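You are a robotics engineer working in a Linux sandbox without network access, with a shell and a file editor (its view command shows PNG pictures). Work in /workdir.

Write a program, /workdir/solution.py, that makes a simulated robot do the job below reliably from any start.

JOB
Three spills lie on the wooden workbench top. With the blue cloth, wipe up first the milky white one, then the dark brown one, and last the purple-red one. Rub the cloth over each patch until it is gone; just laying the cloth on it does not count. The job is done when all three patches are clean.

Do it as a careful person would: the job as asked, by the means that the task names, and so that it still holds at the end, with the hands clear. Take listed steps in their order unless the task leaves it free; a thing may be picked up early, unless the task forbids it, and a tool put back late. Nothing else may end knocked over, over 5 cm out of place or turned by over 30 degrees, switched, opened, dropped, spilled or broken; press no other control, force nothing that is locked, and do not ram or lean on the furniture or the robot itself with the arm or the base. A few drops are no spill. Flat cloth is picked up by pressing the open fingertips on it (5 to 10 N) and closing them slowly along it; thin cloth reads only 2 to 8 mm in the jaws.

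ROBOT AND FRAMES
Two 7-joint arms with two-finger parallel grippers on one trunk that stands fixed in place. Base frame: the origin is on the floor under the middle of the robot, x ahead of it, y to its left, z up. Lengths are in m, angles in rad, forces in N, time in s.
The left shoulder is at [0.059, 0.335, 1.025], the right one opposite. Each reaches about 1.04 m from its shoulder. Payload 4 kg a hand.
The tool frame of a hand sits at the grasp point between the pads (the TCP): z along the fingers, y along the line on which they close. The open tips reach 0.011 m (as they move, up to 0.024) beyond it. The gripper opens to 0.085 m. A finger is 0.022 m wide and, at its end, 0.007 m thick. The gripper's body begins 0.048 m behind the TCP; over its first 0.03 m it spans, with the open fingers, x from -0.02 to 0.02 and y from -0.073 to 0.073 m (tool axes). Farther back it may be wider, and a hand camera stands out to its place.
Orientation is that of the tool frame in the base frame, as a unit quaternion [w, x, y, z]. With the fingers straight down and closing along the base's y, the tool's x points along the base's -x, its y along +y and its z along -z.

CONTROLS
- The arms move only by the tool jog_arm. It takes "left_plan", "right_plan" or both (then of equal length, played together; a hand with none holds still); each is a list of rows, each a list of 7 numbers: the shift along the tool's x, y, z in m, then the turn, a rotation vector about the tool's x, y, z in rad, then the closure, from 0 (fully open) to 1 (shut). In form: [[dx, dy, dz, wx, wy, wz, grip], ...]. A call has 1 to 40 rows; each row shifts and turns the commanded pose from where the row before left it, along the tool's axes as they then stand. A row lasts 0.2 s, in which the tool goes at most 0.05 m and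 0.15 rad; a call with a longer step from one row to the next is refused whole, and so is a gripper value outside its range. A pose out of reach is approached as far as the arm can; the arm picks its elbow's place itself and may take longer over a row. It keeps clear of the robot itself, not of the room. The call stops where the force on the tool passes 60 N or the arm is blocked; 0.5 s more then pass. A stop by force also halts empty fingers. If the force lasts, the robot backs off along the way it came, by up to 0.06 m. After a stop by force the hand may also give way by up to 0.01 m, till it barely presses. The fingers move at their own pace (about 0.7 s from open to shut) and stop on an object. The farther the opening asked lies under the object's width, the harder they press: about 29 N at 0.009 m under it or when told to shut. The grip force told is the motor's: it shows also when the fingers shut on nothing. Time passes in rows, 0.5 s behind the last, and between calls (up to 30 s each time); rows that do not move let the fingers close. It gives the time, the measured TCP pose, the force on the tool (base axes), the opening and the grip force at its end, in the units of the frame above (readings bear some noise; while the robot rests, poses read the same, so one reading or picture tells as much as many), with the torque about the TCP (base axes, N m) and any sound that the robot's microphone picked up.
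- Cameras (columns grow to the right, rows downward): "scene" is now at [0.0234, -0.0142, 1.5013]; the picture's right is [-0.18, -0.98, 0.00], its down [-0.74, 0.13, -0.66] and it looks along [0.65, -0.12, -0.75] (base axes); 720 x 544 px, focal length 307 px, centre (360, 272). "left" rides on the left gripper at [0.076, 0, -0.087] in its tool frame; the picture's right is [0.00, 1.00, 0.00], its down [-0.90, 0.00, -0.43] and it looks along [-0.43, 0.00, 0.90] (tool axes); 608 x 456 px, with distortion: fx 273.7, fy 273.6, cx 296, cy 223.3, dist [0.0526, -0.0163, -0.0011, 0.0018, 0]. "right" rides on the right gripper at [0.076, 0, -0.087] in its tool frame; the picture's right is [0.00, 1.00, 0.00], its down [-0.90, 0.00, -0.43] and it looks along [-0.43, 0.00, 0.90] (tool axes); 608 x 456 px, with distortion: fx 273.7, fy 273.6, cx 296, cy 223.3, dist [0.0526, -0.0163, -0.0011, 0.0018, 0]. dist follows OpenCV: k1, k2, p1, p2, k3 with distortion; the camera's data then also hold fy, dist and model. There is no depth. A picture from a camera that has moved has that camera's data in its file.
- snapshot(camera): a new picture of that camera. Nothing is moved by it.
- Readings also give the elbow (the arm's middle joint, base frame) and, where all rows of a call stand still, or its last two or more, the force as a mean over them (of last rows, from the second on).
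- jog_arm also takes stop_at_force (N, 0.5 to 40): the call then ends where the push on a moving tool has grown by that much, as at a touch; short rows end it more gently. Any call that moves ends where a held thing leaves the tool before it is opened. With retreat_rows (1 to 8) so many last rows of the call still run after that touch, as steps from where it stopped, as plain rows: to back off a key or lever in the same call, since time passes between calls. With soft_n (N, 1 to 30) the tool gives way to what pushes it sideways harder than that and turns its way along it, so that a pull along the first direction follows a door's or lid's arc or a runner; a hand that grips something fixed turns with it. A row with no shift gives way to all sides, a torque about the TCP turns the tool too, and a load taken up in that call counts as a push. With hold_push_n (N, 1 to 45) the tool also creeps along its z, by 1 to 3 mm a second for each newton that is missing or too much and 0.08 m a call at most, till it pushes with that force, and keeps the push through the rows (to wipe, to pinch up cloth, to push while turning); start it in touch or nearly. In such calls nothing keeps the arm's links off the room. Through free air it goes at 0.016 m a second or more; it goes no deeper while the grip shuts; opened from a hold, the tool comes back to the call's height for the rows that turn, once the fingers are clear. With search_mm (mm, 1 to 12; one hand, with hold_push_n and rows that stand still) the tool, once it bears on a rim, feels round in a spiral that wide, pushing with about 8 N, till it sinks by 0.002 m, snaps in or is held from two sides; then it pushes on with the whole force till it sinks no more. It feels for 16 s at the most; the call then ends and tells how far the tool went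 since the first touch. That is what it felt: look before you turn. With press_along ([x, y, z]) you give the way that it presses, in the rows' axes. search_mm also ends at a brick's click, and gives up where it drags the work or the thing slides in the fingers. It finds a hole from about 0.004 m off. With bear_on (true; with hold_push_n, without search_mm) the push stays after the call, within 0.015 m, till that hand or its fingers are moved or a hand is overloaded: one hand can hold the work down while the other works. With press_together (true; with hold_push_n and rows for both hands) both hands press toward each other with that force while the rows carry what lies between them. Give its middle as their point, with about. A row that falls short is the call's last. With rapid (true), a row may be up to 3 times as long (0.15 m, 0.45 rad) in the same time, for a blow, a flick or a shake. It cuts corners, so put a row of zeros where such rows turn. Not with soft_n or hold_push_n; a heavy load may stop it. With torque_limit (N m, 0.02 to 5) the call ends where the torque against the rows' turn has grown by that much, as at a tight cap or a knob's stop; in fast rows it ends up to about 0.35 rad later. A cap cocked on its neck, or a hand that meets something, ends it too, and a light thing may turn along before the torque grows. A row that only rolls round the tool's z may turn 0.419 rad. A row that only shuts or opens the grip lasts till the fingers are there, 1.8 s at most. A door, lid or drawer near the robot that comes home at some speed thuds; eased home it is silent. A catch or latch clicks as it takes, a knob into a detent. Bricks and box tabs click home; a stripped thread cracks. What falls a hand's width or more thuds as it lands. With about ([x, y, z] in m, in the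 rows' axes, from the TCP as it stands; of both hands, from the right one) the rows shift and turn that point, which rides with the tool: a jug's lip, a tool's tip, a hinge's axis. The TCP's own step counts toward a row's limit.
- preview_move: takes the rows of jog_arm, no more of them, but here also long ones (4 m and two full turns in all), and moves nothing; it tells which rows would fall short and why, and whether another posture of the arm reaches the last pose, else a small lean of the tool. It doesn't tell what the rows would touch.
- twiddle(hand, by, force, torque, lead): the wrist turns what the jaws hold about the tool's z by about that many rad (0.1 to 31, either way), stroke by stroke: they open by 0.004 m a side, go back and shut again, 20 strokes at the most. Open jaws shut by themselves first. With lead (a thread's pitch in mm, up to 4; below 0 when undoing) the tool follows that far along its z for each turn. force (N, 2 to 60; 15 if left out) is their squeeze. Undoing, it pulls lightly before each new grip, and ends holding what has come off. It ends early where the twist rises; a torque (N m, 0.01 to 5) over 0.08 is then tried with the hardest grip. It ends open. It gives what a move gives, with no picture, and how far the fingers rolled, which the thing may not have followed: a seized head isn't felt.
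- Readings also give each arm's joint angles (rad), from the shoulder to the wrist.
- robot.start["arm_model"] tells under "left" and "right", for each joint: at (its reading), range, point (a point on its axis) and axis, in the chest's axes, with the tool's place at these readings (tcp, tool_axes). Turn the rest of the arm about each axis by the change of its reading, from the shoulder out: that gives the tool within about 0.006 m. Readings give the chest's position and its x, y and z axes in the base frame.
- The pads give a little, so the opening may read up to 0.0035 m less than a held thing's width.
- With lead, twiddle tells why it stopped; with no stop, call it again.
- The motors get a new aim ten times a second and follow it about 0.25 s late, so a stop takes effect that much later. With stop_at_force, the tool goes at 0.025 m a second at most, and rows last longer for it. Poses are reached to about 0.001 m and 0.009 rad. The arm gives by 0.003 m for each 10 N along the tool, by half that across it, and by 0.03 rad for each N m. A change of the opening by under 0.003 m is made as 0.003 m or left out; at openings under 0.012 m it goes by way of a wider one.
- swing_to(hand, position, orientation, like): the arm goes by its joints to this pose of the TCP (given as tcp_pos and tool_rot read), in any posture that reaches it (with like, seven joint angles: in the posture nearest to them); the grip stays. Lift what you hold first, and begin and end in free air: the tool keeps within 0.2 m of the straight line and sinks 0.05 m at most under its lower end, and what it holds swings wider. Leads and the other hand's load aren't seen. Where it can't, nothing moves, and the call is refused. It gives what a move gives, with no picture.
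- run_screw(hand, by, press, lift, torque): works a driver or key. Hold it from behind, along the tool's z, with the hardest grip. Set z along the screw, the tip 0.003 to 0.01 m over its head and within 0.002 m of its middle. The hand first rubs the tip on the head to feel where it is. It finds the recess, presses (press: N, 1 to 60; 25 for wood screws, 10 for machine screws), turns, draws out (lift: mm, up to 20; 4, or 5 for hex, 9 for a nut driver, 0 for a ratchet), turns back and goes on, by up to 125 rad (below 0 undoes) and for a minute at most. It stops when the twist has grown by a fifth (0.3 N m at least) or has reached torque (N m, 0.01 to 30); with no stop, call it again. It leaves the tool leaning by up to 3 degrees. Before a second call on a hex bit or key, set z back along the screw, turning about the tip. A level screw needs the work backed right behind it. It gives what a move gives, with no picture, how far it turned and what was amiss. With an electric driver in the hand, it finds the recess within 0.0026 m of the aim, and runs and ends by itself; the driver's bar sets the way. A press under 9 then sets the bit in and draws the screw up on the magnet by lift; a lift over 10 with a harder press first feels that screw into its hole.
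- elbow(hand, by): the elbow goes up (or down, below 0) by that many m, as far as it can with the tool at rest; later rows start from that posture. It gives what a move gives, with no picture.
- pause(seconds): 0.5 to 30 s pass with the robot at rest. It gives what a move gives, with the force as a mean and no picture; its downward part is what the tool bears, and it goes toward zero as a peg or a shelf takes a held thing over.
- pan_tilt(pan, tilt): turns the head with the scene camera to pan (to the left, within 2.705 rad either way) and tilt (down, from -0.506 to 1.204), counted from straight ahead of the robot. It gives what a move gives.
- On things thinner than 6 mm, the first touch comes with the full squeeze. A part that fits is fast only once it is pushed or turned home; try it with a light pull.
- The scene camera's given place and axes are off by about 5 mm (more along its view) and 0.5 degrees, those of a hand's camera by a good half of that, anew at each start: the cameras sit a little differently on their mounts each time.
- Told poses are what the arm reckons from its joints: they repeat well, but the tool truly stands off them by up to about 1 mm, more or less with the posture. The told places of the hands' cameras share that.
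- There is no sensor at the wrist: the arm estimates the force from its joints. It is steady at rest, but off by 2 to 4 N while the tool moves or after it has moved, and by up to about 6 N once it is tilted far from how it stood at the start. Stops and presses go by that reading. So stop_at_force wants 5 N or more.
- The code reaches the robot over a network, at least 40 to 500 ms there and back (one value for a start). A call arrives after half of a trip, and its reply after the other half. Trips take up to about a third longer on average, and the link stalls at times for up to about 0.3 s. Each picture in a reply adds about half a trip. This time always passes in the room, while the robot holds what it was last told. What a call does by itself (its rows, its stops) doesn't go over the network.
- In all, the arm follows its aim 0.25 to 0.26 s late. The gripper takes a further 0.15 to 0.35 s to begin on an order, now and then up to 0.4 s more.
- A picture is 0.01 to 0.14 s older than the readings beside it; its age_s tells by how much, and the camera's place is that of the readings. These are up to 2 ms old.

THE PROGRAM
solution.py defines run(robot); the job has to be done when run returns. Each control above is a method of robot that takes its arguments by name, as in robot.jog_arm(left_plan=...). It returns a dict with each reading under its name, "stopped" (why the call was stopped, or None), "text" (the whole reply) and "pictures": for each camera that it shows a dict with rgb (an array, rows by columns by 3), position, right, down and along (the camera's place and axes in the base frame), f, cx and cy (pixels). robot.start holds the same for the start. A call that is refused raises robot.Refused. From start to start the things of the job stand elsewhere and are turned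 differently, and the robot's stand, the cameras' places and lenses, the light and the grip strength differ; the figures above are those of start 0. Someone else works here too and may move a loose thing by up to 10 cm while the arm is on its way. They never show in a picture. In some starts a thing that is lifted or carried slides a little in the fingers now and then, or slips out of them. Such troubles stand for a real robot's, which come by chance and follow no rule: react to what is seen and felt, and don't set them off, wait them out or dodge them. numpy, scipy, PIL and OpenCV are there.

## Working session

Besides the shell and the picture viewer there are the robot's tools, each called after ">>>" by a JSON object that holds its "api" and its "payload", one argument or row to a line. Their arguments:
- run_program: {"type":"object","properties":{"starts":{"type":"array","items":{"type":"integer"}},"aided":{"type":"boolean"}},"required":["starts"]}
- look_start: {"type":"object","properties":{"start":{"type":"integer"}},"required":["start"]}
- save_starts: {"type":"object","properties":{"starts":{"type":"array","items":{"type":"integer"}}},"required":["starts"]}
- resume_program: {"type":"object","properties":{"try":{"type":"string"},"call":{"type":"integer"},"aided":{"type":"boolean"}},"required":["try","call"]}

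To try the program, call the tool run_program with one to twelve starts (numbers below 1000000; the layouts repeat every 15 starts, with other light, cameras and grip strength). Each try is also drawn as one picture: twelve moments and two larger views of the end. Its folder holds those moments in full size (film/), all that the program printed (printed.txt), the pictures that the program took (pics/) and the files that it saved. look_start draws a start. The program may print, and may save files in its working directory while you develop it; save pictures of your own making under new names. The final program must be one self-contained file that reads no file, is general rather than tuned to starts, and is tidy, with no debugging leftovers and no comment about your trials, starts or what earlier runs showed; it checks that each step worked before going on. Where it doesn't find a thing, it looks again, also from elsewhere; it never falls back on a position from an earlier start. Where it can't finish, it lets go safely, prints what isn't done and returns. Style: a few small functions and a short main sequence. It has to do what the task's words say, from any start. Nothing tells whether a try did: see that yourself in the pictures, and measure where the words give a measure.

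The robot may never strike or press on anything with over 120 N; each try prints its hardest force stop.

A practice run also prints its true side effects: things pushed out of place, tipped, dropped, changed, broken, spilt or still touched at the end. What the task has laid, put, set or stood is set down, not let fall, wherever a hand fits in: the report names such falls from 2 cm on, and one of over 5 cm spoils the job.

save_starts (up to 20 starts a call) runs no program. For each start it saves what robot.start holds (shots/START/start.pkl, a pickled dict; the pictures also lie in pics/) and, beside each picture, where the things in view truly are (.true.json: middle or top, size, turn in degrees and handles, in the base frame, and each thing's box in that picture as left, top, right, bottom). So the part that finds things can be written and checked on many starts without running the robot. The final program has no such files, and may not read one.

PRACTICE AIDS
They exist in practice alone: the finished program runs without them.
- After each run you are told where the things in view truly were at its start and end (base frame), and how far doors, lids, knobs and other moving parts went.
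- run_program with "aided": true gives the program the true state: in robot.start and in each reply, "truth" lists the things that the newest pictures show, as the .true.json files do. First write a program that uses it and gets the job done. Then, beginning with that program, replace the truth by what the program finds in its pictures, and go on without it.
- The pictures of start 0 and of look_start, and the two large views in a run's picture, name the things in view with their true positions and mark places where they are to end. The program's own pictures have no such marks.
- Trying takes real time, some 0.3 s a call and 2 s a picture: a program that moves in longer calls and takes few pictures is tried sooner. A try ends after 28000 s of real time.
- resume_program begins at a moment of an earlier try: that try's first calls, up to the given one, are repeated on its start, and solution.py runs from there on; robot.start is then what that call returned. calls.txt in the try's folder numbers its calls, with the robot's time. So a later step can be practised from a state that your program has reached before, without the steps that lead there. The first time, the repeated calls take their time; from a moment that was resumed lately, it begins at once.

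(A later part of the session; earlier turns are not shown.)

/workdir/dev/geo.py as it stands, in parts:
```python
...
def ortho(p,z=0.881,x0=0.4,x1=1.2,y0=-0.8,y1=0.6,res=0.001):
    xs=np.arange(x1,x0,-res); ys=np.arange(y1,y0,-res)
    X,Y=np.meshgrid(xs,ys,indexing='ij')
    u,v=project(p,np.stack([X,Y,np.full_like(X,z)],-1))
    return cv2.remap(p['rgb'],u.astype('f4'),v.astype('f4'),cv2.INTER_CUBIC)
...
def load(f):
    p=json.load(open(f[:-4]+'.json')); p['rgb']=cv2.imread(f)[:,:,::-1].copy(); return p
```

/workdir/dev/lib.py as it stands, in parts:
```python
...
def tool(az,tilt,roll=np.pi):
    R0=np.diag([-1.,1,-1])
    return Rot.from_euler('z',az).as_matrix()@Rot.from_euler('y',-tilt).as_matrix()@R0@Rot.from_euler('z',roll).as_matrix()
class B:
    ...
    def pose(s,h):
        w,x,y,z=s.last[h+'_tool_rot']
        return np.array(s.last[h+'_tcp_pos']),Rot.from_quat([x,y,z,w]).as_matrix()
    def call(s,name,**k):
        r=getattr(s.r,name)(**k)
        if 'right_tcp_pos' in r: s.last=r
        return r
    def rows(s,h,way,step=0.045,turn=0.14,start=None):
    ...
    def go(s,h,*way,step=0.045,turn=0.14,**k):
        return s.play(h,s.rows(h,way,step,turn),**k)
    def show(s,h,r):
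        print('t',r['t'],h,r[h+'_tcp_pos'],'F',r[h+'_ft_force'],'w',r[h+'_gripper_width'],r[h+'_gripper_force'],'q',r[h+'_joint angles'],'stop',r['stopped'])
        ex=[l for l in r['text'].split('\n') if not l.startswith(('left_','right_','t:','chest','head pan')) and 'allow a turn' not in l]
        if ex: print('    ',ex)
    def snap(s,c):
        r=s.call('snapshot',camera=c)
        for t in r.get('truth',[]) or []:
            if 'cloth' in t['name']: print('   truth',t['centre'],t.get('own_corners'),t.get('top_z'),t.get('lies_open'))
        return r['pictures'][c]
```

View /workdir/dev/o.png

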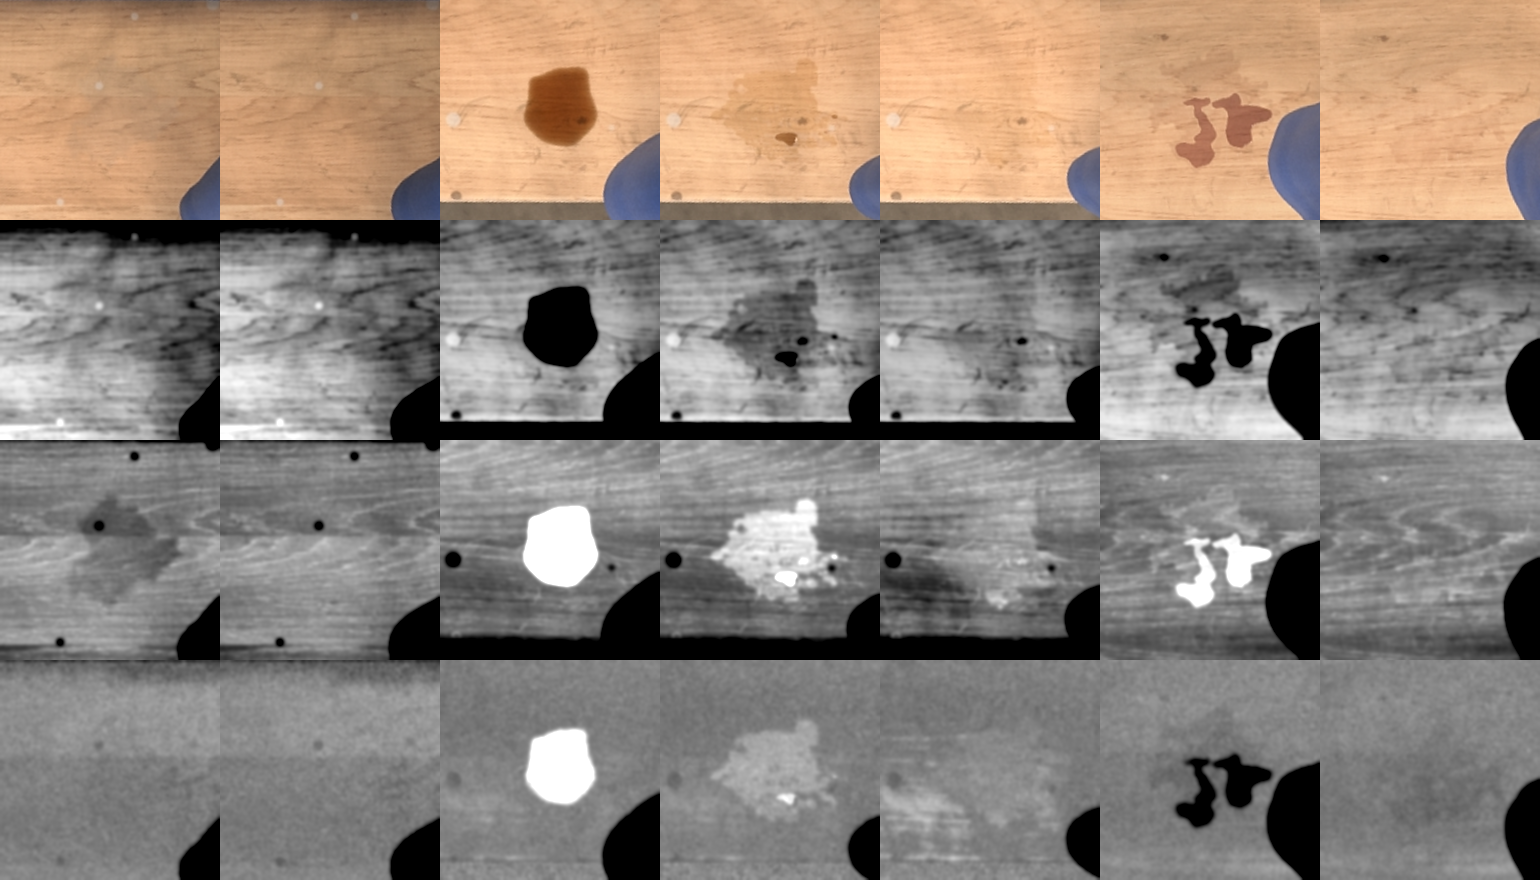

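```bash
cd /workdir; python3 - <<'E'
import sys; sys.path.insert(0,'dev')
from geo import *
from kin import tool
import pickle
print([ (pickle.load(open(f'shots/{i}/start.pkl','rb'))['left_joint angles'][6],pickle.load(open(f'shots/{i}/start.pkl','rb'))['right_joint angles'][6]) for i in range(20)])
az=np.arctan2(0.187+0.335,0.76); R=tool(az,np.radians(55),np.pi)
def ray(f,uv,tcp):
    p=load(f); K=np.array([[p['f'],0,p['cx']],[0,p['fy'],p['cy']],[0,0,1]])
    x,y=cv2.undistortPoints(np.array([[uv]],'f8'),K,np.array(p['dist']))[0,0]
    d=np.array(p['along'])+x*np.array(p['right'])+y*np.array(p['down'])
    return R.T@(np.array(p['position'])-tcp),R.T@d/np.linalg.norm(d)
for a,b in [((366,177.2),(358.8,131.2)),((390,168),(378.8,122.4)),((314,88),(316.5,50)),((327,66),(326,32)),((382,47),(370,15))]:
    rs=[ray('runs/005_start0/pics/029_left.png',a,[0.7856,0.2372,0.9162]),ray('runs/005_start0/pics/031_left.png',b,[0.8525,0.1434,0.9126])]
    A=sum(np.eye(3)-np.outer(d,d) for o,d in rs); B=sum((np.eye(3)-np.outer(d,d))@o for o,d in rs)
    P=np.linalg.solve(A,B); print(P.round(3),'height over tcp at 55:',(R@P)[2].round(3))
E
cat > dev/e4.py <<'E'
def run(robot):
    b=B(robot)
    pl={}
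    for h,s in (('left',1),('right',-1)):
        p,R=b.pose(h)
        pl[h]=b.rows(h,[((0.43,s*0.33,1.15),tool(-s*0.2,0.2,-s*np.pi/2)),((0.46,s*0.42,1.16),tool(-s*0.55,0.9,np.pi))])
    n=max(map(len,pl.values()))
    r=b.call('jog_arm',**{h+'_plan':v+[[0]*7]*(n-len(v)) for h,v in pl.items()})
    b.show('left',r);b.show('right',r)
    b.call('pan_tilt',pan=0.0,tilt=0.72)
    b.snap('scene');b.snap('left');b.snap('right')
    c=np.array([t for t in robot.start['truth'] if 'cloth' in t['name']][0]['centre'])
    b.go('right',((c[0]-0.12,c[1]+0.33,1.14),tool(0.2,0.6)))
    b.snap('right')
    b.go('right',((c[0]-0.08,c[1],1.10),tool(0,0.45)))
    b.snap('right')
E
cat dev/lib.py dev/e4.py > solution.py
```

```text
[(2.466, 2.456), (2.669, 2.512), (2.4, 2.499), (2.677, 2.587), (2.468, 2.574), (2.571, 2.517), (2.543, 2.471), (2.751, 2.452), (2.567, 2.519), (2.62, 2.58), (2.786, 2.532), (2.604, 2.473), (2.723, 2.566), (2.759, 2.51), (2.573, 2.496), (2.56, 2.548), (2.562, 2.569), (2.597, 2.601), (2.512, 2.56), (2.602, 2.553)]
[-0.054 -0.017 -0.08 ] height over tcp at 55: 0.002
[-0.06  -0.011 -0.113] height over tcp at 55: 0.016
[ 0.079  0.015 -0.077] height over tcp at 55: 0.109
[ 0.083  0.04  -0.095] height over tcp at 55: 0.123
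[ 0.067  0.038 -0.155] height over tcp at 55: 0.144
```

>>> {"api": "run_program", "payload": {
  "starts": [2,6,7,13,21,23,24,25,26,27,29,33],
  "aided": true
}}

```text
start 2: the program ran to its end; ended at 16 s after 9 calls; force stops 0; side effects: none; picture: runs/007_start2/film.png
truly, at the start (base frame, m): microfibre cloth middle [0.692, -0.372, 0.883], its own corners [[0.569, -0.246, 0.883], [0.565, -0.485, 0.883], [0.806, -0.492, 0.883], [0.811, -0.253, 0.883]], 100% lying open
truly, at the end (base frame, m): microfibre cloth middle [0.692, -0.372, 0.883], its own corners [[0.569, -0.246, 0.883], [0.565, -0.485, 0.883], [0.806, -0.492, 0.883], [0.811, -0.253, 0.883]], 100% lying open; sanding block middle [0.728, -0.59, 0.895], turned -20.0 degrees; vice jaw middle [0.533, 0.67, 0.95], slid to -0.0 (shut 0.0, open 0.08); vice screw bar middle [0.458, 0.67, 0.926], turned to -0.0 degrees (shut 0.0, open 200.0); sponge middle [0.9, -0.45, 0.896]; kitchen scale tare button middle [0.902, -0.195, 0.899], slid to -0.0 (shut 0.0, open 0.002); right workbench drawer middle [0.758, -0.272, 0.741], slid to 0.0 (shut 0.0, open 0.385); measuring jug middle [1.028, -0.361, 0.952], turned -60.0 degrees
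truly, parts that move: vice jaw slides from 0 (shut) to 80 (open) mm: -0 at the start, -0 to -0 on the way, -0 at the end; vice screw bar turns from 0 (shut) to 200 (open) degrees: -0 at the start, -0 to -0 on the way, -0 at the end; kitchen scale tare button slides from 0 (shut) to 2 (open) mm: -0 at the start, -0 to -0 on the way, -0 at the end; top tool chest drawer slides from 0 (shut) to 215 (open) mm: 0 at the start, 0 to 0 on the way, 0 at the end; right workbench drawer slides from 0 (shut) to 385 (open) mm: 0 at the start, 0 to 0 on the way, 0 at the end
t 5.1 left [0.4593, 0.4211, 1.1595] F [0.4, -1.7, -3.5] w 0.0853 0.0 q [-1.105, -0.017, -0.25, 1.89, -0.953, 1.258, 1.716] stop None
t 5.1 right [0.4595, -0.4207, 1.1598] F [-5.7, 2.9, -1.8] w 0.0853 0.1 q [-0.113, -0.054, 0.707, 1.918, -0.92, 1.22, 1.688] stop None
   truth [0.692, -0.372, 0.883] [[0.569, -0.246, 0.883], [0.565, -0.485, 0.883], [0.806, -0.492, 0.883], [0.811, -0.253, 0.883]] 0.885 1.0
   truth [0.692, -0.372, 0.883] [[0.569, -0.246, 0.883], [0.565, -0.485, 0.883], [0.806, -0.492, 0.883], [0.811, -0.253, 0.883]] 0.885 1.0
   truth [0.692, -0.372, 0.883] [[0.569, -0.246, 0.883], [0.565, -0.485, 0.883], [0.806, -0.492, 0.883], [0.811, -0.253, 0.883]] 0.885 1.0
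t 12.0 right [0.5722, -0.0407, 1.1386] F [-4.2, 0.1, -1.0] w 0.0853 0.0 q [0.552, 0.279, -0.122, 1.407, 0.361, 0.941, -0.599] stop None
   truth [0.692, -0.372, 0.883] [[0.569, -0.246, 0.883], [0.565, -0.485, 0.883], [0.806, -0.492, 0.883], [0.811, -0.253, 0.883]] 0.885 1.0
t 15.1 right [0.6127, -0.3731, 1.1012] F [-4.1, -0.6, 2.0] w 0.0853 0.0 q [-0.106, 0.265, 0.007, 1.468, -0.072, 0.963, 0.15] stop None
   truth [0.692, -0.372, 0.883] [[0.569, -0.246, 0.883], [0.565, -0.485, 0.883], [0.806, -0.492, 0.883], [0.811, -0.253, 0.883]] 0.885 1.0

start 6: the program ran to its end; ended at 15 s after 9 calls; force stops 0; side effects: none; picture: runs/007_start6/film.png
truly, at the start (base frame, m): microfibre cloth middle [0.742, -0.372, 0.883], its own corners [[0.619, -0.246, 0.883], [0.615, -0.485, 0.883], [0.856, -0.492, 0.883], [0.861, -0.253, 0.883]], 100% lying open
truly, at the end (base frame, m): microfibre cloth middle [0.742, -0.372, 0.883], its own corners [[0.619, -0.246, 0.883], [0.615, -0.485, 0.883], [0.856, -0.492, 0.883], [0.861, -0.253, 0.883]], 100% lying open; sanding block middle [0.778, -0.59, 0.895], turned -20.0 degrees; vice screw bar middle [0.508, 0.67, 0.926], turned to -0.0 degrees (shut 0.0, open 200.0); vice jaw middle [0.583, 0.67, 0.95], slid to -0.0 (shut 0.0, open 0.08); right workbench drawer middle [0.808, -0.272, 0.741], slid to 0.0 (shut 0.0, open 0.385); sponge middle [0.996, -0.5, 0.896]
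truly, parts that move: vice screw bar turns from 0 (shut) to 200 (open) degrees: -0 at the start, -0 to -0 on the way, -0 at the end; vice jaw slides from 0 (shut) to 80 (open) mm: -0 at the start, -0 to -0 on the way, -0 at the end; top tool chest drawer slides from 0 (shut) to 215 (open) mm: 0 at the start, 0 to 0 on the way, 0 at the end; right workbench drawer slides from 0 (shut) to 385 (open) mm: 0 at the start, 0 to 0 on the way, 0 at the end; kitchen scale tare button slides from 0 (shut) to 2 (open) mm: -0 at the start, -0 to -0 on the way, -0 at the end
t 5.0 left [0.4593, 0.421, 1.1599] F [0.8, -2.1, -0.6] w 0.0851 0.0 q [-0.187, -0.052, 0.637, 1.913, -0.92, 1.223, 1.688] stop None
t 5.0 right [0.4595, -0.421, 1.1596] F [-2.8, 0.2, -2.1] w 0.0851 0.0 q [-0.791, -0.024, 0.061, 1.899, -0.951, 1.253, 1.712] stop None
   truth [0.742, -0.372, 0.883] [[0.619, -0.246, 0.883], [0.615, -0.485, 0.883], [0.856, -0.492, 0.883], [0.861, -0.253, 0.883]] 0.885 1.0
   truth [0.742, -0.372, 0.883] [[0.619, -0.246, 0.883], [0.615, -0.485, 0.883], [0.856, -0.492, 0.883], [0.861, -0.253, 0.883]] 0.885 1.0
   truth [0.742, -0.372, 0.883] [[0.619, -0.246, 0.883], [0.615, -0.485, 0.883], [0.856, -0.492, 0.883], [0.861, -0.253, 0.883]] 0.885 1.0
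t 11.5 right [0.6228, -0.0419, 1.1395] F [-1.4, -1.0, 0.1] w 0.0851 0.1 q [0.319, 0.405, -0.407, 1.255, 0.49, 1.0, -0.62] stop None
   truth [0.742, -0.372, 0.883] [[0.619, -0.246, 0.883], [0.615, -0.485, 0.883], [0.856, -0.492, 0.883], [0.861, -0.253, 0.883]] 0.885 1.0
t 14.4 right [0.6627, -0.3719, 1.1009] F [-1.1, 0.3, 0.1] w 0.0851 0.1 q [-0.349, 0.414, -0.401, 1.295, 0.171, 1.009, -0.037] stop None
   truth [0.742, -0.372, 0.883] [[0.619, -0.246, 0.883], [0.615, -0.485, 0.883], [0.856, -0.492, 0.883], [0.861, -0.253, 0.883]] 0.885 1.0

start 7: the program ran to its end; ended at 18 s after 9 calls; force stops 0; side effects: none; picture: runs/007_start7/film.png
truly, at the start (base frame, m): microfibre cloth middle [0.692, -0.322, 0.883], its own corners [[0.569, -0.196, 0.883], [0.565, -0.435, 0.883], [0.806, -0.442, 0.883], [0.811, -0.203, 0.883]], 100% lying open
truly, at the end (base frame, m): microfibre cloth middle [0.692, -0.322, 0.883], its own corners [[0.569, -0.196, 0.883], [0.565, -0.435, 0.883], [0.806, -0.442, 0.883], [0.811, -0.203, 0.883]], 100% lying open; sanding block middle [0.728, -0.54, 0.895], turned -20.0 degrees; vice jaw middle [0.533, 0.72, 0.95], slid to -0.0 (shut 0.0, open 0.08); vice screw bar middle [0.458, 0.72, 0.926], turned to -0.0 degrees (shut 0.0, open 200.0); kitchen scale tare button middle [0.928, -0.195, 0.899], slid to -0.0 (shut 0.0, open 0.002); sponge middle [0.926, -0.45, 0.896]; right workbench drawer middle [0.758, -0.222, 0.741], slid to 0.0 (shut 0.0, open 0.385)
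truly, parts that move: vice jaw slides from 0 (shut) to 80 (open) mm: -0 at the start, -0 to -0 on the way, -0 at the end; vice screw bar turns from 0 (shut) to 200 (open) degrees: -0 at the start, -0 to -0 on the way, -0 at the end; top tool chest drawer slides from 0 (shut) to 215 (open) mm: 0 at the start, 0 to 0 on the way, 0 at the end; kitchen scale tare button slides from 0 (shut) to 2 (open) mm: -0 at the start, -0 to -0 on the way, -0 at the end; right workbench drawer slides from 0 (shut) to 385 (open) mm: 0 at the start, 0 to 0 on the way, 0 at the end
t 5.0 left [0.4598, 0.4209, 1.1595] F [1.1, 1.1, 0.7] w 0.0851 0.1 q [-0.559, -0.028, 0.283, 1.899, -0.939, 1.25, 1.696] stop None
t 5.0 right [0.4597, -0.4209, 1.1604] F [1.7, 1.5, 1.9] w 0.0851 0.1 q [-0.808, -0.021, 0.044, 1.899, -0.955, 1.255, 1.717] stop None
   truth [0.692, -0.322, 0.883] [[0.569, -0.196, 0.883], [0.565, -0.435, 0.883], [0.806, -0.442, 0.883], [0.811, -0.203, 0.883]] 0.885 1.0
   truth [0.692, -0.322, 0.883] [[0.569, -0.196, 0.883], [0.565, -0.435, 0.883], [0.806, -0.442, 0.883], [0.811, -0.203, 0.883]] 0.885 1.0
   truth [0.692, -0.322, 0.883] [[0.569, -0.196, 0.883], [0.565, -0.435, 0.883], [0.806, -0.442, 0.883], [0.811, -0.203, 0.883]] 0.885 1.0
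t 13.0 right [0.573, 0.0076, 1.1388] F [-0.5, 1.7, 1.0] w 0.0851 0.1 q [-1.782, -0.586, -1.871, 1.278, -0.562, 1.058, 0.002] stop None
   truth [0.692, -0.322, 0.883] [[0.569, -0.196, 0.883], [0.565, -0.435, 0.883], [0.806, -0.442, 0.883], [0.811, -0.203, 0.883]] 0.885 1.0
t 16.8 right [0.612, -0.3207, 1.1007] F [-0.9, 0.3, 2.5] w 0.0851 0.0 q [-2.403, -0.452, -1.958, 1.456, -0.618, 1.103, 0.485] stop None
   truth [0.692, -0.322, 0.883] [[0.569, -0.196, 0.883], [0.565, -0.435, 0.883], [0.806, -0.442, 0.883], [0.811, -0.203, 0.883]] 0.885 1.0

start 13: the program ran to its end; ended at 13 s after 9 calls; force stops 0; side effects: none; picture: runs/007_start13/film.png
truly, at the start (base frame, m): microfibre cloth middle [0.742, -0.372, 0.883], its own corners [[0.619, -0.246, 0.883], [0.615, -0.485, 0.883], [0.856, -0.492, 0.883], [0.861, -0.253, 0.883]], 100% lying open
truly, at the end (base frame, m): microfibre cloth middle [0.742, -0.372, 0.883], its own corners [[0.619, -0.246, 0.883], [0.615, -0.485, 0.883], [0.856, -0.492, 0.883], [0.861, -0.253, 0.883]], 100% lying open; sanding block middle [0.778, -0.59, 0.895], turned -20.0 degrees; vice screw bar middle [0.508, 0.67, 0.926], turned to -0.0 degrees (shut 0.0, open 200.0); vice jaw middle [0.583, 0.67, 0.95], slid to -0.0 (shut 0.0, open 0.08); kitchen scale tare button middle [0.952, -0.287, 0.899], slid to -0.0 (shut 0.0, open 0.002); sponge middle [0.95, -0.542, 0.896]; right workbench drawer middle [0.808, -0.272, 0.741], slid to 0.0 (shut 0.0, open 0.385); measuring jug middle [1.078, -0.452, 0.952], turned -60.0 degrees
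truly, parts that move: vice screw bar turns from 0 (shut) to 200 (open) degrees: -0 at the start, -0 to -0 on the way, -0 at the end; vice jaw slides from 0 (shut) to 80 (open) mm: -0 at the start, -0 to -0 on the way, -0 at the end; top tool chest drawer slides from 0 (shut) to 215 (open) mm: 0 at the start, 0 to 0 on the way, 0 at the end; kitchen scale tare button slides from 0 (shut) to 2 (open) mm: -0 at the start, -0 to -0 on the way, -0 at the end; right workbench drawer slides from 0 (shut) to 385 (open) mm: 0 at the start, 0 to 0 on the way, 0 at the end
t 5.0 left [0.4603, 0.4205, 1.1593] F [2.0, 1.3, -1.2] w 0.0851 0.1 q [-0.787, -0.026, 0.058, 1.901, -0.949, 1.244, 1.709] stop None
t 5.0 right [0.4594, -0.4209, 1.16] F [-0.3, 0.9, 0.2] w 0.0851 0.0 q [-0.606, -0.031, 0.237, 1.902, -0.942, 1.244, 1.703] stop None
   truth [0.742, -0.372, 0.883] [[0.619, -0.246, 0.883], [0.615, -0.485, 0.883], [0.856, -0.492, 0.883], [0.861, -0.253, 0.883]] 0.885 1.0
   truth [0.742, -0.372, 0.883] [[0.619, -0.246, 0.883], [0.615, -0.485, 0.883], [0.856, -0.492, 0.883], [0.861, -0.253, 0.883]] 0.885 1.0
   truth [0.742, -0.372, 0.883] [[0.619, -0.246, 0.883], [0.615, -0.485, 0.883], [0.856, -0.492, 0.883], [0.861, -0.253, 0.883]] 0.885 1.0
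t 10.1 right [0.6231, -0.0421, 1.1394] F [-0.5, -0.2, -0.2] w 0.0851 0.1 q [0.417, 0.391, -0.246, 1.251, 0.394, 0.986, -0.557] stop None
   truth [0.742, -0.372, 0.883] [[0.619, -0.246, 0.883], [0.615, -0.485, 0.883], [0.856, -0.492, 0.883], [0.861, -0.253, 0.883]] 0.885 1.0
t 12.7 right [0.6634, -0.3724, 1.0993] F [0.7, 1.8, -0.6] w 0.0851 0.1 q [-0.223, 0.396, -0.197, 1.297, 0.051, 1.005, 0.044] stop None
   truth [0.742, -0.372, 0.883] [[0.619, -0.246, 0.883], [0.615, -0.485, 0.883], [0.856, -0.492, 0.883], [0.861, -0.253, 0.883]] 0.885 1.0

start 21: the program ran to its end; ended at 12 s after 9 calls; force stops 0; side effects: none; picture: runs/007_start21/film.png
truly, at the start (base frame, m): microfibre cloth middle [0.742, -0.372, 0.883], its own corners [[0.619, -0.246, 0.883], [0.615, -0.485, 0.883], [0.856, -0.492, 0.883], [0.861, -0.253, 0.883]], 100% lying open
truly, at the end (base frame, m): microfibre cloth middle [0.742, -0.372, 0.883], its own corners [[0.619, -0.246, 0.883], [0.615, -0.485, 0.883], [0.856, -0.492, 0.883], [0.861, -0.253, 0.883]], 100% lying open; sanding block middle [0.778, -0.59, 0.895], turned -20.0 degrees; vice screw bar middle [0.508, 0.67, 0.926], turned to -0.0 degrees (shut 0.0, open 200.0); vice jaw middle [0.583, 0.67, 0.95], slid to -0.0 (shut 0.0, open 0.08); right workbench drawer middle [0.808, -0.272, 0.741], slid to 0.0 (shut 0.0, open 0.385); sponge middle [0.996, -0.5, 0.896]
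truly, parts that move: vice screw bar turns from 0 (shut) to 200 (open) degrees: -0 at the start, -0 to -0 on the way, -0 at the end; vice jaw slides from 0 (shut) to 80 (open) mm: -0 at the start, -0 to -0 on the way, -0 at the end; right workbench drawer slides from 0 (shut) to 385 (open) mm: 0 at the start, 0 to 0 on the way, 0 at the end; kitchen scale tare button slides from 0 (shut) to 2 (open) mm: -0 at the start, -0 to -0 on the way, -0 at the end
t 5.0 left [0.4597, 0.42, 1.1598] F [-0.4, -0.7, 1.1] w 0.0853 0.0 q [-0.876, -0.024, -0.028, 1.895, -0.948, 1.251, 1.709] stop None
t 5.0 right [0.4601, -0.4202, 1.16] F [-1.4, -0.8, 1.2] w 0.0853 0.1 q [-0.955, -0.023, -0.108, 1.894, -0.949, 1.25, 1.703] stop None
   truth [0.742, -0.372, 0.883] [[0.619, -0.246, 0.883], [0.615, -0.485, 0.883], [0.856, -0.492, 0.883], [0.861, -0.253, 0.883]] 0.885 1.0
   truth [0.742, -0.372, 0.883] [[0.619, -0.246, 0.883], [0.615, -0.485, 0.883], [0.856, -0.492, 0.883], [0.861, -0.253, 0.883]] 0.885 1.0
   truth [0.742, -0.372, 0.883] [[0.619, -0.246, 0.883], [0.615, -0.485, 0.883], [0.856, -0.492, 0.883], [0.861, -0.253, 0.883]] 0.885 1.0
t 10.0 right [0.6208, -0.041, 1.1412] F [-0.7, -0.9, 1.2] w 0.0853 0.0 q [0.234, 0.424, -0.56, 1.251, 0.581, 1.033, -0.672] stop None
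   truth [0.742, -0.372, 0.883] [[0.619, -0.246, 0.883], [0.615, -0.485, 0.883], [0.856, -0.492, 0.883], [0.861, -0.253, 0.883]] 0.885 1.0
t 12.3 right [0.6635, -0.3719, 1.0998] F [-0.6, 0.2, 1.3] w 0.0853 0.1 q [-0.438, 0.44, -0.552, 1.288, 0.26, 1.021, -0.099] stop None
   truth [0.742, -0.372, 0.883] [[0.619, -0.246, 0.883], [0.615, -0.485, 0.883], [0.856, -0.492, 0.883], [0.861, -0.253, 0.883]] 0.885 1.0

start 23: the program ran to its end; ended at 14 s after 9 calls; force stops 0; side effects: none; picture: runs/007_start23/film.png
truly, at the start (base frame, m): microfibre cloth middle [0.742, -0.422, 0.883], its own corners [[0.619, -0.296, 0.883], [0.615, -0.535, 0.883], [0.856, -0.542, 0.883], [0.861, -0.303, 0.883]], 100% lying open
truly, at the end (base frame, m): microfibre cloth middle [0.742, -0.422, 0.883], its own corners [[0.619, -0.296, 0.883], [0.615, -0.535, 0.883], [0.856, -0.542, 0.883], [0.861, -0.303, 0.883]], 100% lying open; vice screw bar middle [0.508, 0.62, 0.926], turned to -0.0 degrees (shut 0.0, open 200.0); vice jaw middle [0.583, 0.62, 0.95], slid to -0.0 (shut 0.0, open 0.08); sanding block middle [0.778, -0.64, 0.895], turned -20.0 degrees; sponge middle [0.95, -0.505, 0.896]; kitchen scale tare button middle [0.952, -0.25, 0.899], slid to -0.0 (shut 0.0, open 0.002); right workbench drawer middle [0.808, -0.322, 0.741], slid to 0.0 (shut 0.0, open 0.385); measuring jug middle [1.078, -0.415, 0.952], turned -60.0 degrees
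truly, parts that move: vice screw bar turns from 0 (shut) to 200 (open) degrees: -0 at the start, -0 to -0 on the way, -0 at the end; vice jaw slides from 0 (shut) to 80 (open) mm: -0 at the start, -0 to -0 on the way, -0 at the end; kitchen scale tare button slides from 0 (shut) to 2 (open) mm: -0 at the start, -0 to -0 on the way, -0 at the end; right workbench drawer slides from 0 (shut) to 385 (open) mm: 0 at the start, 0 to 0 on the way, 0 at the end
t 4.9 left [0.4597, 0.4209, 1.1594] F [-2.5, 0.9, -0.2] w 0.0851 0.1 q [-0.663, -0.028, 0.185, 1.904, -0.949, 1.248, 1.71] stop None
t 4.9 right [0.4598, -0.4205, 1.1599] F [0.5, 0.5, -0.3] w 0.0851 0.1 q [-1.164, -0.016, -0.311, 1.887, -0.951, 1.257, 1.71] stop None
   truth [0.742, -0.422, 0.883] [[0.619, -0.296, 0.883], [0.615, -0.535, 0.883], [0.856, -0.542, 0.883], [0.861, -0.303, 0.883]] 0.885 1.0
   truth [0.742, -0.422, 0.883] [[0.619, -0.296, 0.883], [0.615, -0.535, 0.883], [0.856, -0.542, 0.883], [0.861, -0.303, 0.883]] 0.885 1.0
   truth [0.742, -0.422, 0.883] [[0.619, -0.296, 0.883], [0.615, -0.535, 0.883], [0.856, -0.542, 0.883], [0.861, -0.303, 0.883]] 0.885 1.0
t 10.6 right [0.6217, -0.0926, 1.1418] F [0.1, -0.1, 1.0] w 0.0851 0.0 q [0.038, 0.379, -0.667, 1.337, 0.552, 0.986, -0.593] stop None
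   truth [0.742, -0.422, 0.883] [[0.619, -0.296, 0.883], [0.615, -0.535, 0.883], [0.856, -0.542, 0.883], [0.861, -0.303, 0.883]] 0.885 1.0
t 13.8 right [0.6633, -0.4208, 1.0991] F [1.2, -0.8, -0.9] w 0.0851 0.0 q [-0.592, 0.482, -0.672, 1.262, 0.312, 1.044, -0.049] stop None
   truth [0.742, -0.422, 0.883] [[0.619, -0.296, 0.883], [0.615, -0.535, 0.883], [0.856, -0.542, 0.883], [0.861, -0.303, 0.883]] 0.885 1.0

start 24: the program ran to its end; ended at 13 s after 9 calls; force stops 0; side effects: none; picture: runs/007_start24/film.png
truly, at the start (base frame, m): microfibre cloth middle [0.792, -0.422, 0.883], its own corners [[0.669, -0.296, 0.883], [0.665, -0.535, 0.883], [0.906, -0.542, 0.883], [0.911, -0.303, 0.883]], 100% lying open
truly, at the end (base frame, m): microfibre cloth middle [0.792, -0.422, 0.883], its own corners [[0.669, -0.296, 0.883], [0.665, -0.535, 0.883], [0.906, -0.542, 0.883], [0.911, -0.303, 0.883]], 100% lying open; sanding block middle [0.828, -0.64, 0.895], turned -20.0 degrees; vice screw bar middle [0.558, 0.62, 0.926], turned to -0.0 degrees (shut 0.0, open 200.0); vice jaw middle [0.633, 0.62, 0.95], slid to -0.0 (shut 0.0, open 0.08); sponge middle [1.0, -0.508, 0.896]; kitchen scale tare button middle [1.002, -0.253, 0.899], slid to -0.0 (shut 0.0, open 0.002); right workbench drawer middle [0.858, -0.322, 0.741], slid to 0.0 (shut 0.0, open 0.385); measuring jug middle [1.128, -0.418, 0.952], turned -60.0 degrees
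truly, parts that move: vice screw bar turns from 0 (shut) to 200 (open) degrees: -0 at the start, -0 to -0 on the way, -0 at the end; vice jaw slides from 0 (shut) to 80 (open) mm: -0 at the start, -0 to -0 on the way, -0 at the end; kitchen scale tare button slides from 0 (shut) to 2 (open) mm: -0 at the start, -0 to -0 on the way, -0 at the end; top tool chest drawer slides from 0 (shut) to 215 (open) mm: 0 at the start, 0 to 0 on the way, 0 at the end; right workbench drawer slides from 0 (shut) to 385 (open) mm: 0 at the start, 0 to 0 on the way, 0 at the end
t 4.9 left [0.4597, 0.4209, 1.1599] F [0.7, -0.6, -3.0] w 0.0851 0.0 q [-0.728, -0.026, 0.12, 1.901, -0.948, 1.248, 1.705] stop None
t 4.9 right [0.4595, -0.4206, 1.16] F [-0.8, -1.5, 1.2] w 0.0851 0.1 q [-1.103, -0.021, -0.248, 1.892, -0.953, 1.255, 1.716] stop None
   truth [0.792, -0.422, 0.883] [[0.669, -0.296, 0.883], [0.665, -0.535, 0.883], [0.906, -0.542, 0.883], [0.911, -0.303, 0.883]] 0.885 1.0
   truth [0.792, -0.422, 0.883] [[0.669, -0.296, 0.883], [0.665, -0.535, 0.883], [0.906, -0.542, 0.883], [0.911, -0.303, 0.883]] 0.885 1.0
   truth [0.792, -0.422, 0.883] [[0.669, -0.296, 0.883], [0.665, -0.535, 0.883], [0.906, -0.542, 0.883], [0.911, -0.303, 0.883]] 0.885 1.0
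t 10.3 right [0.6715, -0.0906, 1.1414] F [-1.4, -3.6, 2.6] w 0.0851 0.0 q [0.223, 0.447, -0.358, 1.176, 0.387, 0.988, -0.428] stop None
   truth [0.792, -0.422, 0.883] [[0.669, -0.296, 0.883], [0.665, -0.535, 0.883], [0.906, -0.542, 0.883], [0.911, -0.303, 0.883]] 0.885 1.0
t 13.0 right [0.7136, -0.4224, 1.0982] F [-1.0, -2.2, 2.8] w 0.0851 0.1 q [-0.356, 0.553, -0.33, 1.072, 0.124, 1.089, 0.079] stop None
   truth [0.792, -0.422, 0.883] [[0.669, -0.296, 0.883], [0.665, -0.535, 0.883], [0.906, -0.542, 0.883], [0.911, -0.303, 0.883]] 0.885 1.0

start 25: the program ran to its end; ended at 14 s after 9 calls; force stops 0; side effects: none; picture: runs/007_start25/film.png
truly, at the start (base frame, m): microfibre cloth middle [0.792, -0.372, 0.883], its own corners [[0.669, -0.246, 0.883], [0.665, -0.485, 0.883], [0.906, -0.492, 0.883], [0.911, -0.253, 0.883]], 100% lying open
truly, at the end (base frame, m): microfibre cloth middle [0.792, -0.372, 0.883], its own corners [[0.669, -0.246, 0.883], [0.665, -0.485, 0.883], [0.906, -0.492, 0.883], [0.911, -0.253, 0.883]], 100% lying open; sanding block middle [0.828, -0.59, 0.895], turned -20.0 degrees; vice screw bar middle [0.558, 0.67, 0.926], turned to -0.0 degrees (shut 0.0, open 200.0); vice jaw middle [0.633, 0.67, 0.95], slid to -0.0 (shut 0.0, open 0.08); right workbench drawer middle [0.858, -0.272, 0.741], slid to 0.0 (shut 0.0, open 0.385); sponge middle [1.033, -0.5, 0.896]
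truly, parts that move: vice screw bar turns from 0 (shut) to 200 (open) degrees: -0 at the start, -0 to -0 on the way, -0 at the end; vice jaw slides from 0 (shut) to 80 (open) mm: -0 at the start, -0 to -0 on the way, -0 at the end; right workbench drawer slides from 0 (shut) to 385 (open) mm: 0 at the start, 0 to 0 on the way, 0 at the end; kitchen scale tare button slides from 0 (shut) to 2 (open) mm: -0 at the start, -0 to -0 on the way, -0 at the end
t 5.5 left [0.4604, 0.4201, 1.1596] F [-0.2, 1.7, -0.8] w 0.0851 0.1 q [-0.531, -0.035, 0.305, 1.908, -0.942, 1.234, 1.703] stop None
t 5.5 right [0.4604, -0.4189, 1.1596] F [-0.9, -0.1, -0.7] w 0.0851 0.1 q [-0.787, -0.024, 0.054, 1.897, -0.948, 1.248, 1.707] stop None
   truth [0.792, -0.372, 0.883] [[0.669, -0.246, 0.883], [0.665, -0.485, 0.883], [0.906, -0.492, 0.883], [0.911, -0.253, 0.883]] 0.885 1.0
   truth [0.792, -0.372, 0.883] [[0.669, -0.246, 0.883], [0.665, -0.485, 0.883], [0.906, -0.492, 0.883], [0.911, -0.253, 0.883]] 0.885 1.0
   truth [0.792, -0.372, 0.883] [[0.669, -0.246, 0.883], [0.665, -0.485, 0.883], [0.906, -0.492, 0.883], [0.911, -0.253, 0.883]] 0.885 1.0
t 11.1 right [0.6712, -0.0438, 1.1422] F [-1.5, 0.1, 0.5] w 0.0851 0.1 q [0.421, 0.48, -0.173, 1.103, 0.325, 1.007, -0.445] stop None
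   truth [0.792, -0.372, 0.883] [[0.669, -0.246, 0.883], [0.665, -0.485, 0.883], [0.906, -0.492, 0.883], [0.911, -0.253, 0.883]] 0.885 1.0
t 14.2 right [0.7123, -0.3705, 1.0988] F [-0.6, 0.8, -1.4] w 0.0851 0.1 q [-0.166, 0.518, -0.159, 1.103, 0.065, 1.077, 0.028] stop None
   truth [0.792, -0.372, 0.883] [[0.669, -0.246, 0.883], [0.665, -0.485, 0.883], [0.906, -0.492, 0.883], [0.911, -0.253, 0.883]] 0.885 1.0

start 26: the program ran to its end; ended at 12 s after 9 calls; force stops 0; side effects: none; picture: runs/007_start26/film.png
truly, at the start (base frame, m): microfibre cloth middle [0.692, -0.372, 0.883], its own corners [[0.569, -0.246, 0.883], [0.565, -0.485, 0.883], [0.806, -0.492, 0.883], [0.811, -0.253, 0.883]], 100% lying open
truly, at the end (base frame, m): microfibre cloth middle [0.692, -0.372, 0.883], its own corners [[0.569, -0.246, 0.883], [0.565, -0.485, 0.883], [0.806, -0.492, 0.883], [0.811, -0.253, 0.883]], 100% lying open; sanding block middle [0.728, -0.59, 0.895], turned -20.0 degrees; vice jaw middle [0.533, 0.67, 0.95], slid to -0.0 (shut 0.0, open 0.08); vice screw bar middle [0.458, 0.67, 0.926], turned to -0.0 degrees (shut 0.0, open 200.0); sponge middle [0.9, -0.474, 0.896]; kitchen scale tare button middle [0.902, -0.219, 0.899], slid to -0.0 (shut 0.0, open 0.002); right workbench drawer middle [0.758, -0.272, 0.741], slid to 0.0 (shut 0.0, open 0.385); measuring jug middle [1.028, -0.385, 0.952], turned -60.0 degrees
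truly, parts that move: vice jaw slides from 0 (shut) to 80 (open) mm: -0 at the start, -0 to -0 on the way, -0 at the end; vice screw bar turns from 0 (shut) to 200 (open) degrees: -0 at the start, -0 to -0 on the way, -0 at the end; kitchen scale tare button slides from 0 (shut) to 2 (open) mm: -0 at the start, -0 to -0 on the way, -0 at the end; top tool chest drawer slides from 0 (shut) to 215 (open) mm: 0 at the start, 0 to 0 on the way, 0 at the end; right workbench drawer slides from 0 (shut) to 385 (open) mm: 0 at the start, 0 to 0 on the way, 0 at the end
t 5.5 left [0.4598, 0.4207, 1.1602] F [-1.2, 0.6, 1.5] w 0.0853 0.1 q [-0.527, -0.031, 0.311, 1.901, -0.937, 1.244, 1.7] stop None
t 5.5 right [0.4604, -0.4196, 1.1599] F [0.9, 0.0, -1.9] w 0.0853 0.1 q [-1.241, -0.012, -0.387, 1.885, -0.955, 1.26, 1.719] stop None
   truth [0.692, -0.372, 0.883] [[0.569, -0.246, 0.883], [0.565, -0.485, 0.883], [0.806, -0.492, 0.883], [0.811, -0.253, 0.883]] 0.885 1.0
   truth [0.692, -0.372, 0.883] [[0.569, -0.246, 0.883], [0.565, -0.485, 0.883], [0.806, -0.492, 0.883], [0.811, -0.253, 0.883]] 0.885 1.0
   truth [0.692, -0.372, 0.883] [[0.569, -0.246, 0.883], [0.565, -0.485, 0.883], [0.806, -0.492, 0.883], [0.811, -0.253, 0.883]] 0.885 1.0
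t 9.6 right [0.5733, -0.0414, 1.1394] F [0.1, 1.4, -0.1] w 0.0853 0.0 q [-1.742, -0.63, -1.632, 1.374, -0.756, 1.112, 0.22] stop None
   truth [0.692, -0.372, 0.883] [[0.569, -0.246, 0.883], [0.565, -0.485, 0.883], [0.806, -0.492, 0.883], [0.811, -0.253, 0.883]] 0.885 1.0
t 11.8 right [0.613, -0.3723, 1.0996] F [1.6, 0.6, -1.5] w 0.0853 0.1 q [-2.484, -0.532, -1.796, 1.452, -0.812, 1.21, 0.716] stop None
   truth [0.692, -0.372, 0.883] [[0.569, -0.246, 0.883], [0.565, -0.485, 0.883], [0.806, -0.492, 0.883], [0.811, -0.253, 0.883]] 0.885 1.0

start 27: the program ran to its end; ended at 13 s after 9 calls; force stops 0; side effects: none; picture: runs/007_start27/film.png
truly, at the start (base frame, m): microfibre cloth middle [0.692, -0.372, 0.883], its own corners [[0.569, -0.246, 0.883], [0.565, -0.485, 0.883], [0.806, -0.492, 0.883], [0.811, -0.253, 0.883]], 100% lying open
truly, at the end (base frame, m): microfibre cloth middle [0.692, -0.372, 0.883], its own corners [[0.569, -0.246, 0.883], [0.565, -0.485, 0.883], [0.806, -0.492, 0.883], [0.811, -0.253, 0.883]], 100% lying open; sanding block middle [0.728, -0.59, 0.895], turned -20.0 degrees; vice jaw middle [0.533, 0.67, 0.95], slid to -0.0 (shut 0.0, open 0.08); vice screw bar middle [0.458, 0.67, 0.926], turned to -0.0 degrees (shut 0.0, open 200.0); sponge middle [0.9, -0.447, 0.896]; kitchen scale tare button middle [0.902, -0.192, 0.899], slid to -0.0 (shut 0.0, open 0.002); right workbench drawer middle [0.758, -0.272, 0.741], slid to 0.0 (shut 0.0, open 0.385); measuring jug middle [1.028, -0.357, 0.952], turned -60.0 degrees
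truly, parts that move: vice jaw slides from 0 (shut) to 80 (open) mm: -0 at the start, -0 to -0 on the way, -0 at the end; vice screw bar turns from 0 (shut) to 200 (open) degrees: -0 at the start, -0 to -0 on the way, -0 at the end; kitchen scale tare button slides from 0 (shut) to 2 (open) mm: -0 at the start, -0 to -0 on the way, -0 at the end; right workbench drawer slides from 0 (shut) to 385 (open) mm: 0 at the start, 0 to 0 on the way, 0 at the end
t 4.9 left [0.4596, 0.4207, 1.1601] F [-1.2, 0.9, -0.7] w 0.0852 0.0 q [-0.771, -0.03, 0.073, 1.899, -0.946, 1.244, 1.703] stop None
t 4.9 right [0.4599, -0.4207, 1.1595] F [0.9, 1.8, -2.4] w 0.0852 0.1 q [-0.92, -0.023, -0.068, 1.897, -0.953, 1.25, 1.712] stop None
   truth [0.692, -0.372, 0.883] [[0.569, -0.246, 0.883], [0.565, -0.485, 0.883], [0.806, -0.492, 0.883], [0.811, -0.253, 0.883]] 0.885 1.0
   truth [0.692, -0.372, 0.883] [[0.569, -0.246, 0.883], [0.565, -0.485, 0.883], [0.806, -0.492, 0.883], [0.811, -0.253, 0.883]] 0.885 1.0
   truth [0.692, -0.372, 0.883] [[0.569, -0.246, 0.883], [0.565, -0.485, 0.883], [0.806, -0.492, 0.883], [0.811, -0.253, 0.883]] 0.885 1.0
t 9.6 right [0.5715, -0.0411, 1.1395] F [-0.3, 0.9, -0.8] w 0.0852 0.0 q [-1.772, -0.518, -1.827, 1.386, -0.562, 1.014, 0.108] stop None
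   truth [0.692, -0.372, 0.883] [[0.569, -0.246, 0.883], [0.565, -0.485, 0.883], [0.806, -0.492, 0.883], [0.811, -0.253, 0.883]] 0.885 1.0
t 12.6 right [0.6114, -0.3718, 1.1005] F [-1.2, 1.1, -0.6] w 0.0852 0.2 q [-2.527, -0.457, -1.946, 1.457, -0.689, 1.134, 0.632] stop None
   truth [0.692, -0.372, 0.883] [[0.569, -0.246, 0.883], [0.565, -0.485, 0.883], [0.806, -0.492, 0.883], [0.811, -0.253, 0.883]] 0.885 1.0

start 29: the program ran to its end; ended at 18 s after 9 calls; force stops 0; side effects: none; picture: runs/007_start29/film.png
truly, at the start (base frame, m): microfibre cloth middle [0.792, -0.372, 0.883], its own corners [[0.669, -0.246, 0.883], [0.665, -0.485, 0.883], [0.906, -0.492, 0.883], [0.911, -0.253, 0.883]], 100% lying open
truly, at the end (base frame, m): microfibre cloth middle [0.792, -0.372, 0.883], its own corners [[0.669, -0.246, 0.883], [0.665, -0.485, 0.883], [0.906, -0.492, 0.883], [0.911, -0.253, 0.883]], 100% lying open; sanding block middle [0.828, -0.59, 0.895], turned -20.0 degrees; vice screw bar middle [0.558, 0.67, 0.926], turned to -0.0 degrees (shut 0.0, open 200.0); vice jaw middle [0.633, 0.67, 0.95], slid to -0.0 (shut 0.0, open 0.08); right workbench drawer middle [0.858, -0.272, 0.741], slid to 0.0 (shut 0.0, open 0.385); sponge middle [1.049, -0.5, 0.896]
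truly, parts that move: vice screw bar turns from 0 (shut) to 200 (open) degrees: -0 at the start, -0 to -0 on the way, -0 at the end; vice jaw slides from 0 (shut) to 80 (open) mm: -0 at the start, -0 to -0 on the way, -0 at the end; right workbench drawer slides from 0 (shut) to 385 (open) mm: 0 at the start, 0 to 0 on the way, 0 at the end; kitchen scale tare button slides from 0 (shut) to 2 (open) mm: -0 at the start, -0 to -0 on the way, -0 at the end
t 5.1 left [0.4599, 0.42, 1.1602] F [0.1, -0.2, 0.0] w 0.0851 0.0 q [-0.476, -0.037, 0.36, 1.906, -0.939, 1.239, 1.702] stop None
t 5.1 right [0.4597, -0.4207, 1.16] F [2.1, 0.5, 0.7] w 0.0851 0.0 q [-1.176, -0.017, -0.316, 1.894, -0.96, 1.257, 1.717] stop None
   truth [0.792, -0.372, 0.883] [[0.669, -0.246, 0.883], [0.665, -0.485, 0.883], [0.906, -0.492, 0.883], [0.911, -0.253, 0.883]] 0.885 1.0
   truth [0.792, -0.372, 0.883] [[0.669, -0.246, 0.883], [0.665, -0.485, 0.883], [0.906, -0.492, 0.883], [0.911, -0.253, 0.883]] 0.885 1.0
   truth [0.792, -0.372, 0.883] [[0.669, -0.246, 0.883], [0.665, -0.485, 0.883], [0.906, -0.492, 0.883], [0.911, -0.253, 0.883]] 0.885 1.0
t 12.9 right [0.671, -0.0431, 1.1394] F [1.2, -0.6, 0.7] w 0.0851 0.0 q [0.272, 0.517, -0.461, 1.094, 0.524, 1.051, -0.557] stop None
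   truth [0.792, -0.372, 0.883] [[0.669, -0.246, 0.883], [0.665, -0.485, 0.883], [0.906, -0.492, 0.883], [0.911, -0.253, 0.883]] 0.885 1.0
t 16.8 right [0.7121, -0.3694, 1.0998] F [2.6, 1.5, -0.1] w 0.0851 0.0 q [-0.319, 0.552, -0.468, 1.093, 0.284, 1.1, -0.098] stop None
   truth [0.792, -0.372, 0.883] [[0.669, -0.246, 0.883], [0.665, -0.485, 0.883], [0.906, -0.492, 0.883], [0.911, -0.253, 0.883]] 0.885 1.0

start 33: the program ran to its end; ended at 14 s after 9 calls; force stops 0; side effects: none; picture: runs/007_start33/film.png
truly, at the start (base frame, m): microfibre cloth middle [0.692, -0.422, 0.883], its own corners [[0.569, -0.296, 0.883], [0.565, -0.535, 0.883], [0.806, -0.542, 0.883], [0.811, -0.303, 0.883]], 100% lying open
truly, at the end (base frame, m): microfibre cloth middle [0.692, -0.422, 0.883], its own corners [[0.569, -0.296, 0.883], [0.565, -0.535, 0.883], [0.806, -0.542, 0.883], [0.811, -0.303, 0.883]], 100% lying open; vice jaw middle [0.533, 0.62, 0.95], slid to -0.0 (shut 0.0, open 0.08); vice screw bar middle [0.458, 0.62, 0.926], turned to -0.0 degrees (shut 0.0, open 200.0); sanding block middle [0.728, -0.64, 0.895], turned -20.0 degrees; kitchen scale tare button middle [0.902, -0.345, 0.899], slid to -0.0 (shut 0.0, open 0.002); sponge middle [0.9, -0.6, 0.896]; right workbench drawer middle [0.758, -0.322, 0.741], slid to 0.0 (shut 0.0, open 0.385); measuring jug middle [1.028, -0.511, 0.952], turned -60.0 degrees; kitchen scale middle [0.988, -0.29, 0.889], turned -90.0 degrees
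truly, parts that move: vice jaw slides from 0 (shut) to 80 (open) mm: -0 at the start, -0 to -0 on the way, -0 at the end; vice screw bar turns from 0 (shut) to 200 (open) degrees: -0 at the start, -0 to -0 on the way, -0 at the end; kitchen scale tare button slides from 0 (shut) to 2 (open) mm: -0 at the start, -0 to -0 on the way, -0 at the end; right workbench drawer slides from 0 (shut) to 385 (open) mm: 0 at the start, 0 to 0 on the way, 0 at the end
t 4.8 left [0.4603, 0.4208, 1.1598] F [-1.9, -1.6, -0.9] w 0.0853 0.1 q [-0.843, -0.024, 0.003, 1.897, -0.949, 1.246, 1.709] stop None
t 4.8 right [0.4601, -0.4209, 1.1604] F [1.2, 0.6, 0.8] w 0.0853 0.1 q [-0.855, -0.023, -0.007, 1.892, -0.946, 1.253, 1.707] stop None
   truth [0.692, -0.422, 0.883] [[0.569, -0.296, 0.883], [0.565, -0.535, 0.883], [0.806, -0.542, 0.883], [0.811, -0.303, 0.883]] 0.885 1.0
   truth [0.692, -0.422, 0.883] [[0.569, -0.296, 0.883], [0.565, -0.535, 0.883], [0.806, -0.542, 0.883], [0.811, -0.303, 0.883]] 0.885 1.0
   truth [0.692, -0.422, 0.883] [[0.569, -0.296, 0.883], [0.565, -0.535, 0.883], [0.806, -0.542, 0.883], [0.811, -0.303, 0.883]] 0.885 1.0
t 10.4 right [0.5727, -0.0932, 1.1405] F [2.0, -0.1, -0.2] w 0.0853 0.2 q [-1.789, -0.443, -1.81, 1.471, -0.534, 0.967, 0.187] stop None
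   truth [0.692, -0.422, 0.883] [[0.569, -0.296, 0.883], [0.565, -0.535, 0.883], [0.806, -0.542, 0.883], [0.811, -0.303, 0.883]] 0.885 1.0
t 13.5 right [0.6123, -0.4201, 1.0995] F [0.5, 0.7, 0.5] w 0.0853 0.1 q [-2.69, -0.464, -2.005, 1.424, -0.716, 1.171, 0.731] stop None
   truth [0.692, -0.422, 0.883] [[0.569, -0.296, 0.883], [0.565, -0.535, 0.883], [0.806, -0.542, 0.883], [0.811, -0.303, 0.883]] 0.885 1.0
```

```bash
cd /workdir; ls runs/007_start2/pics/*.png | xargs -n1 basename | tr '\n' ' '; python3 - <<'E'
import sys; sys.path.insert(0,'dev')
from geo import *
import glob
rows=[]
for s in [2,7,13,21,25,33]:
    fs=[f for f in sorted(glob.glob(f'runs/007_start{s}/pics/*.png')) if '000_' not in f]
    rows.append(np.hstack([ortho(load(f),x0=0.4,x1=1.2,y0=-0.8,y1=0.7,res=0.004) for f in fs]))
cv2.imwrite('dev/o.png',np.vstack(rows)[:,:,::-1])
E
```

```text
000_left.png 000_right.png 000_scene.png 004_scene.png 005_left.png 006_right.png 008_right.png 011_right.png 
```

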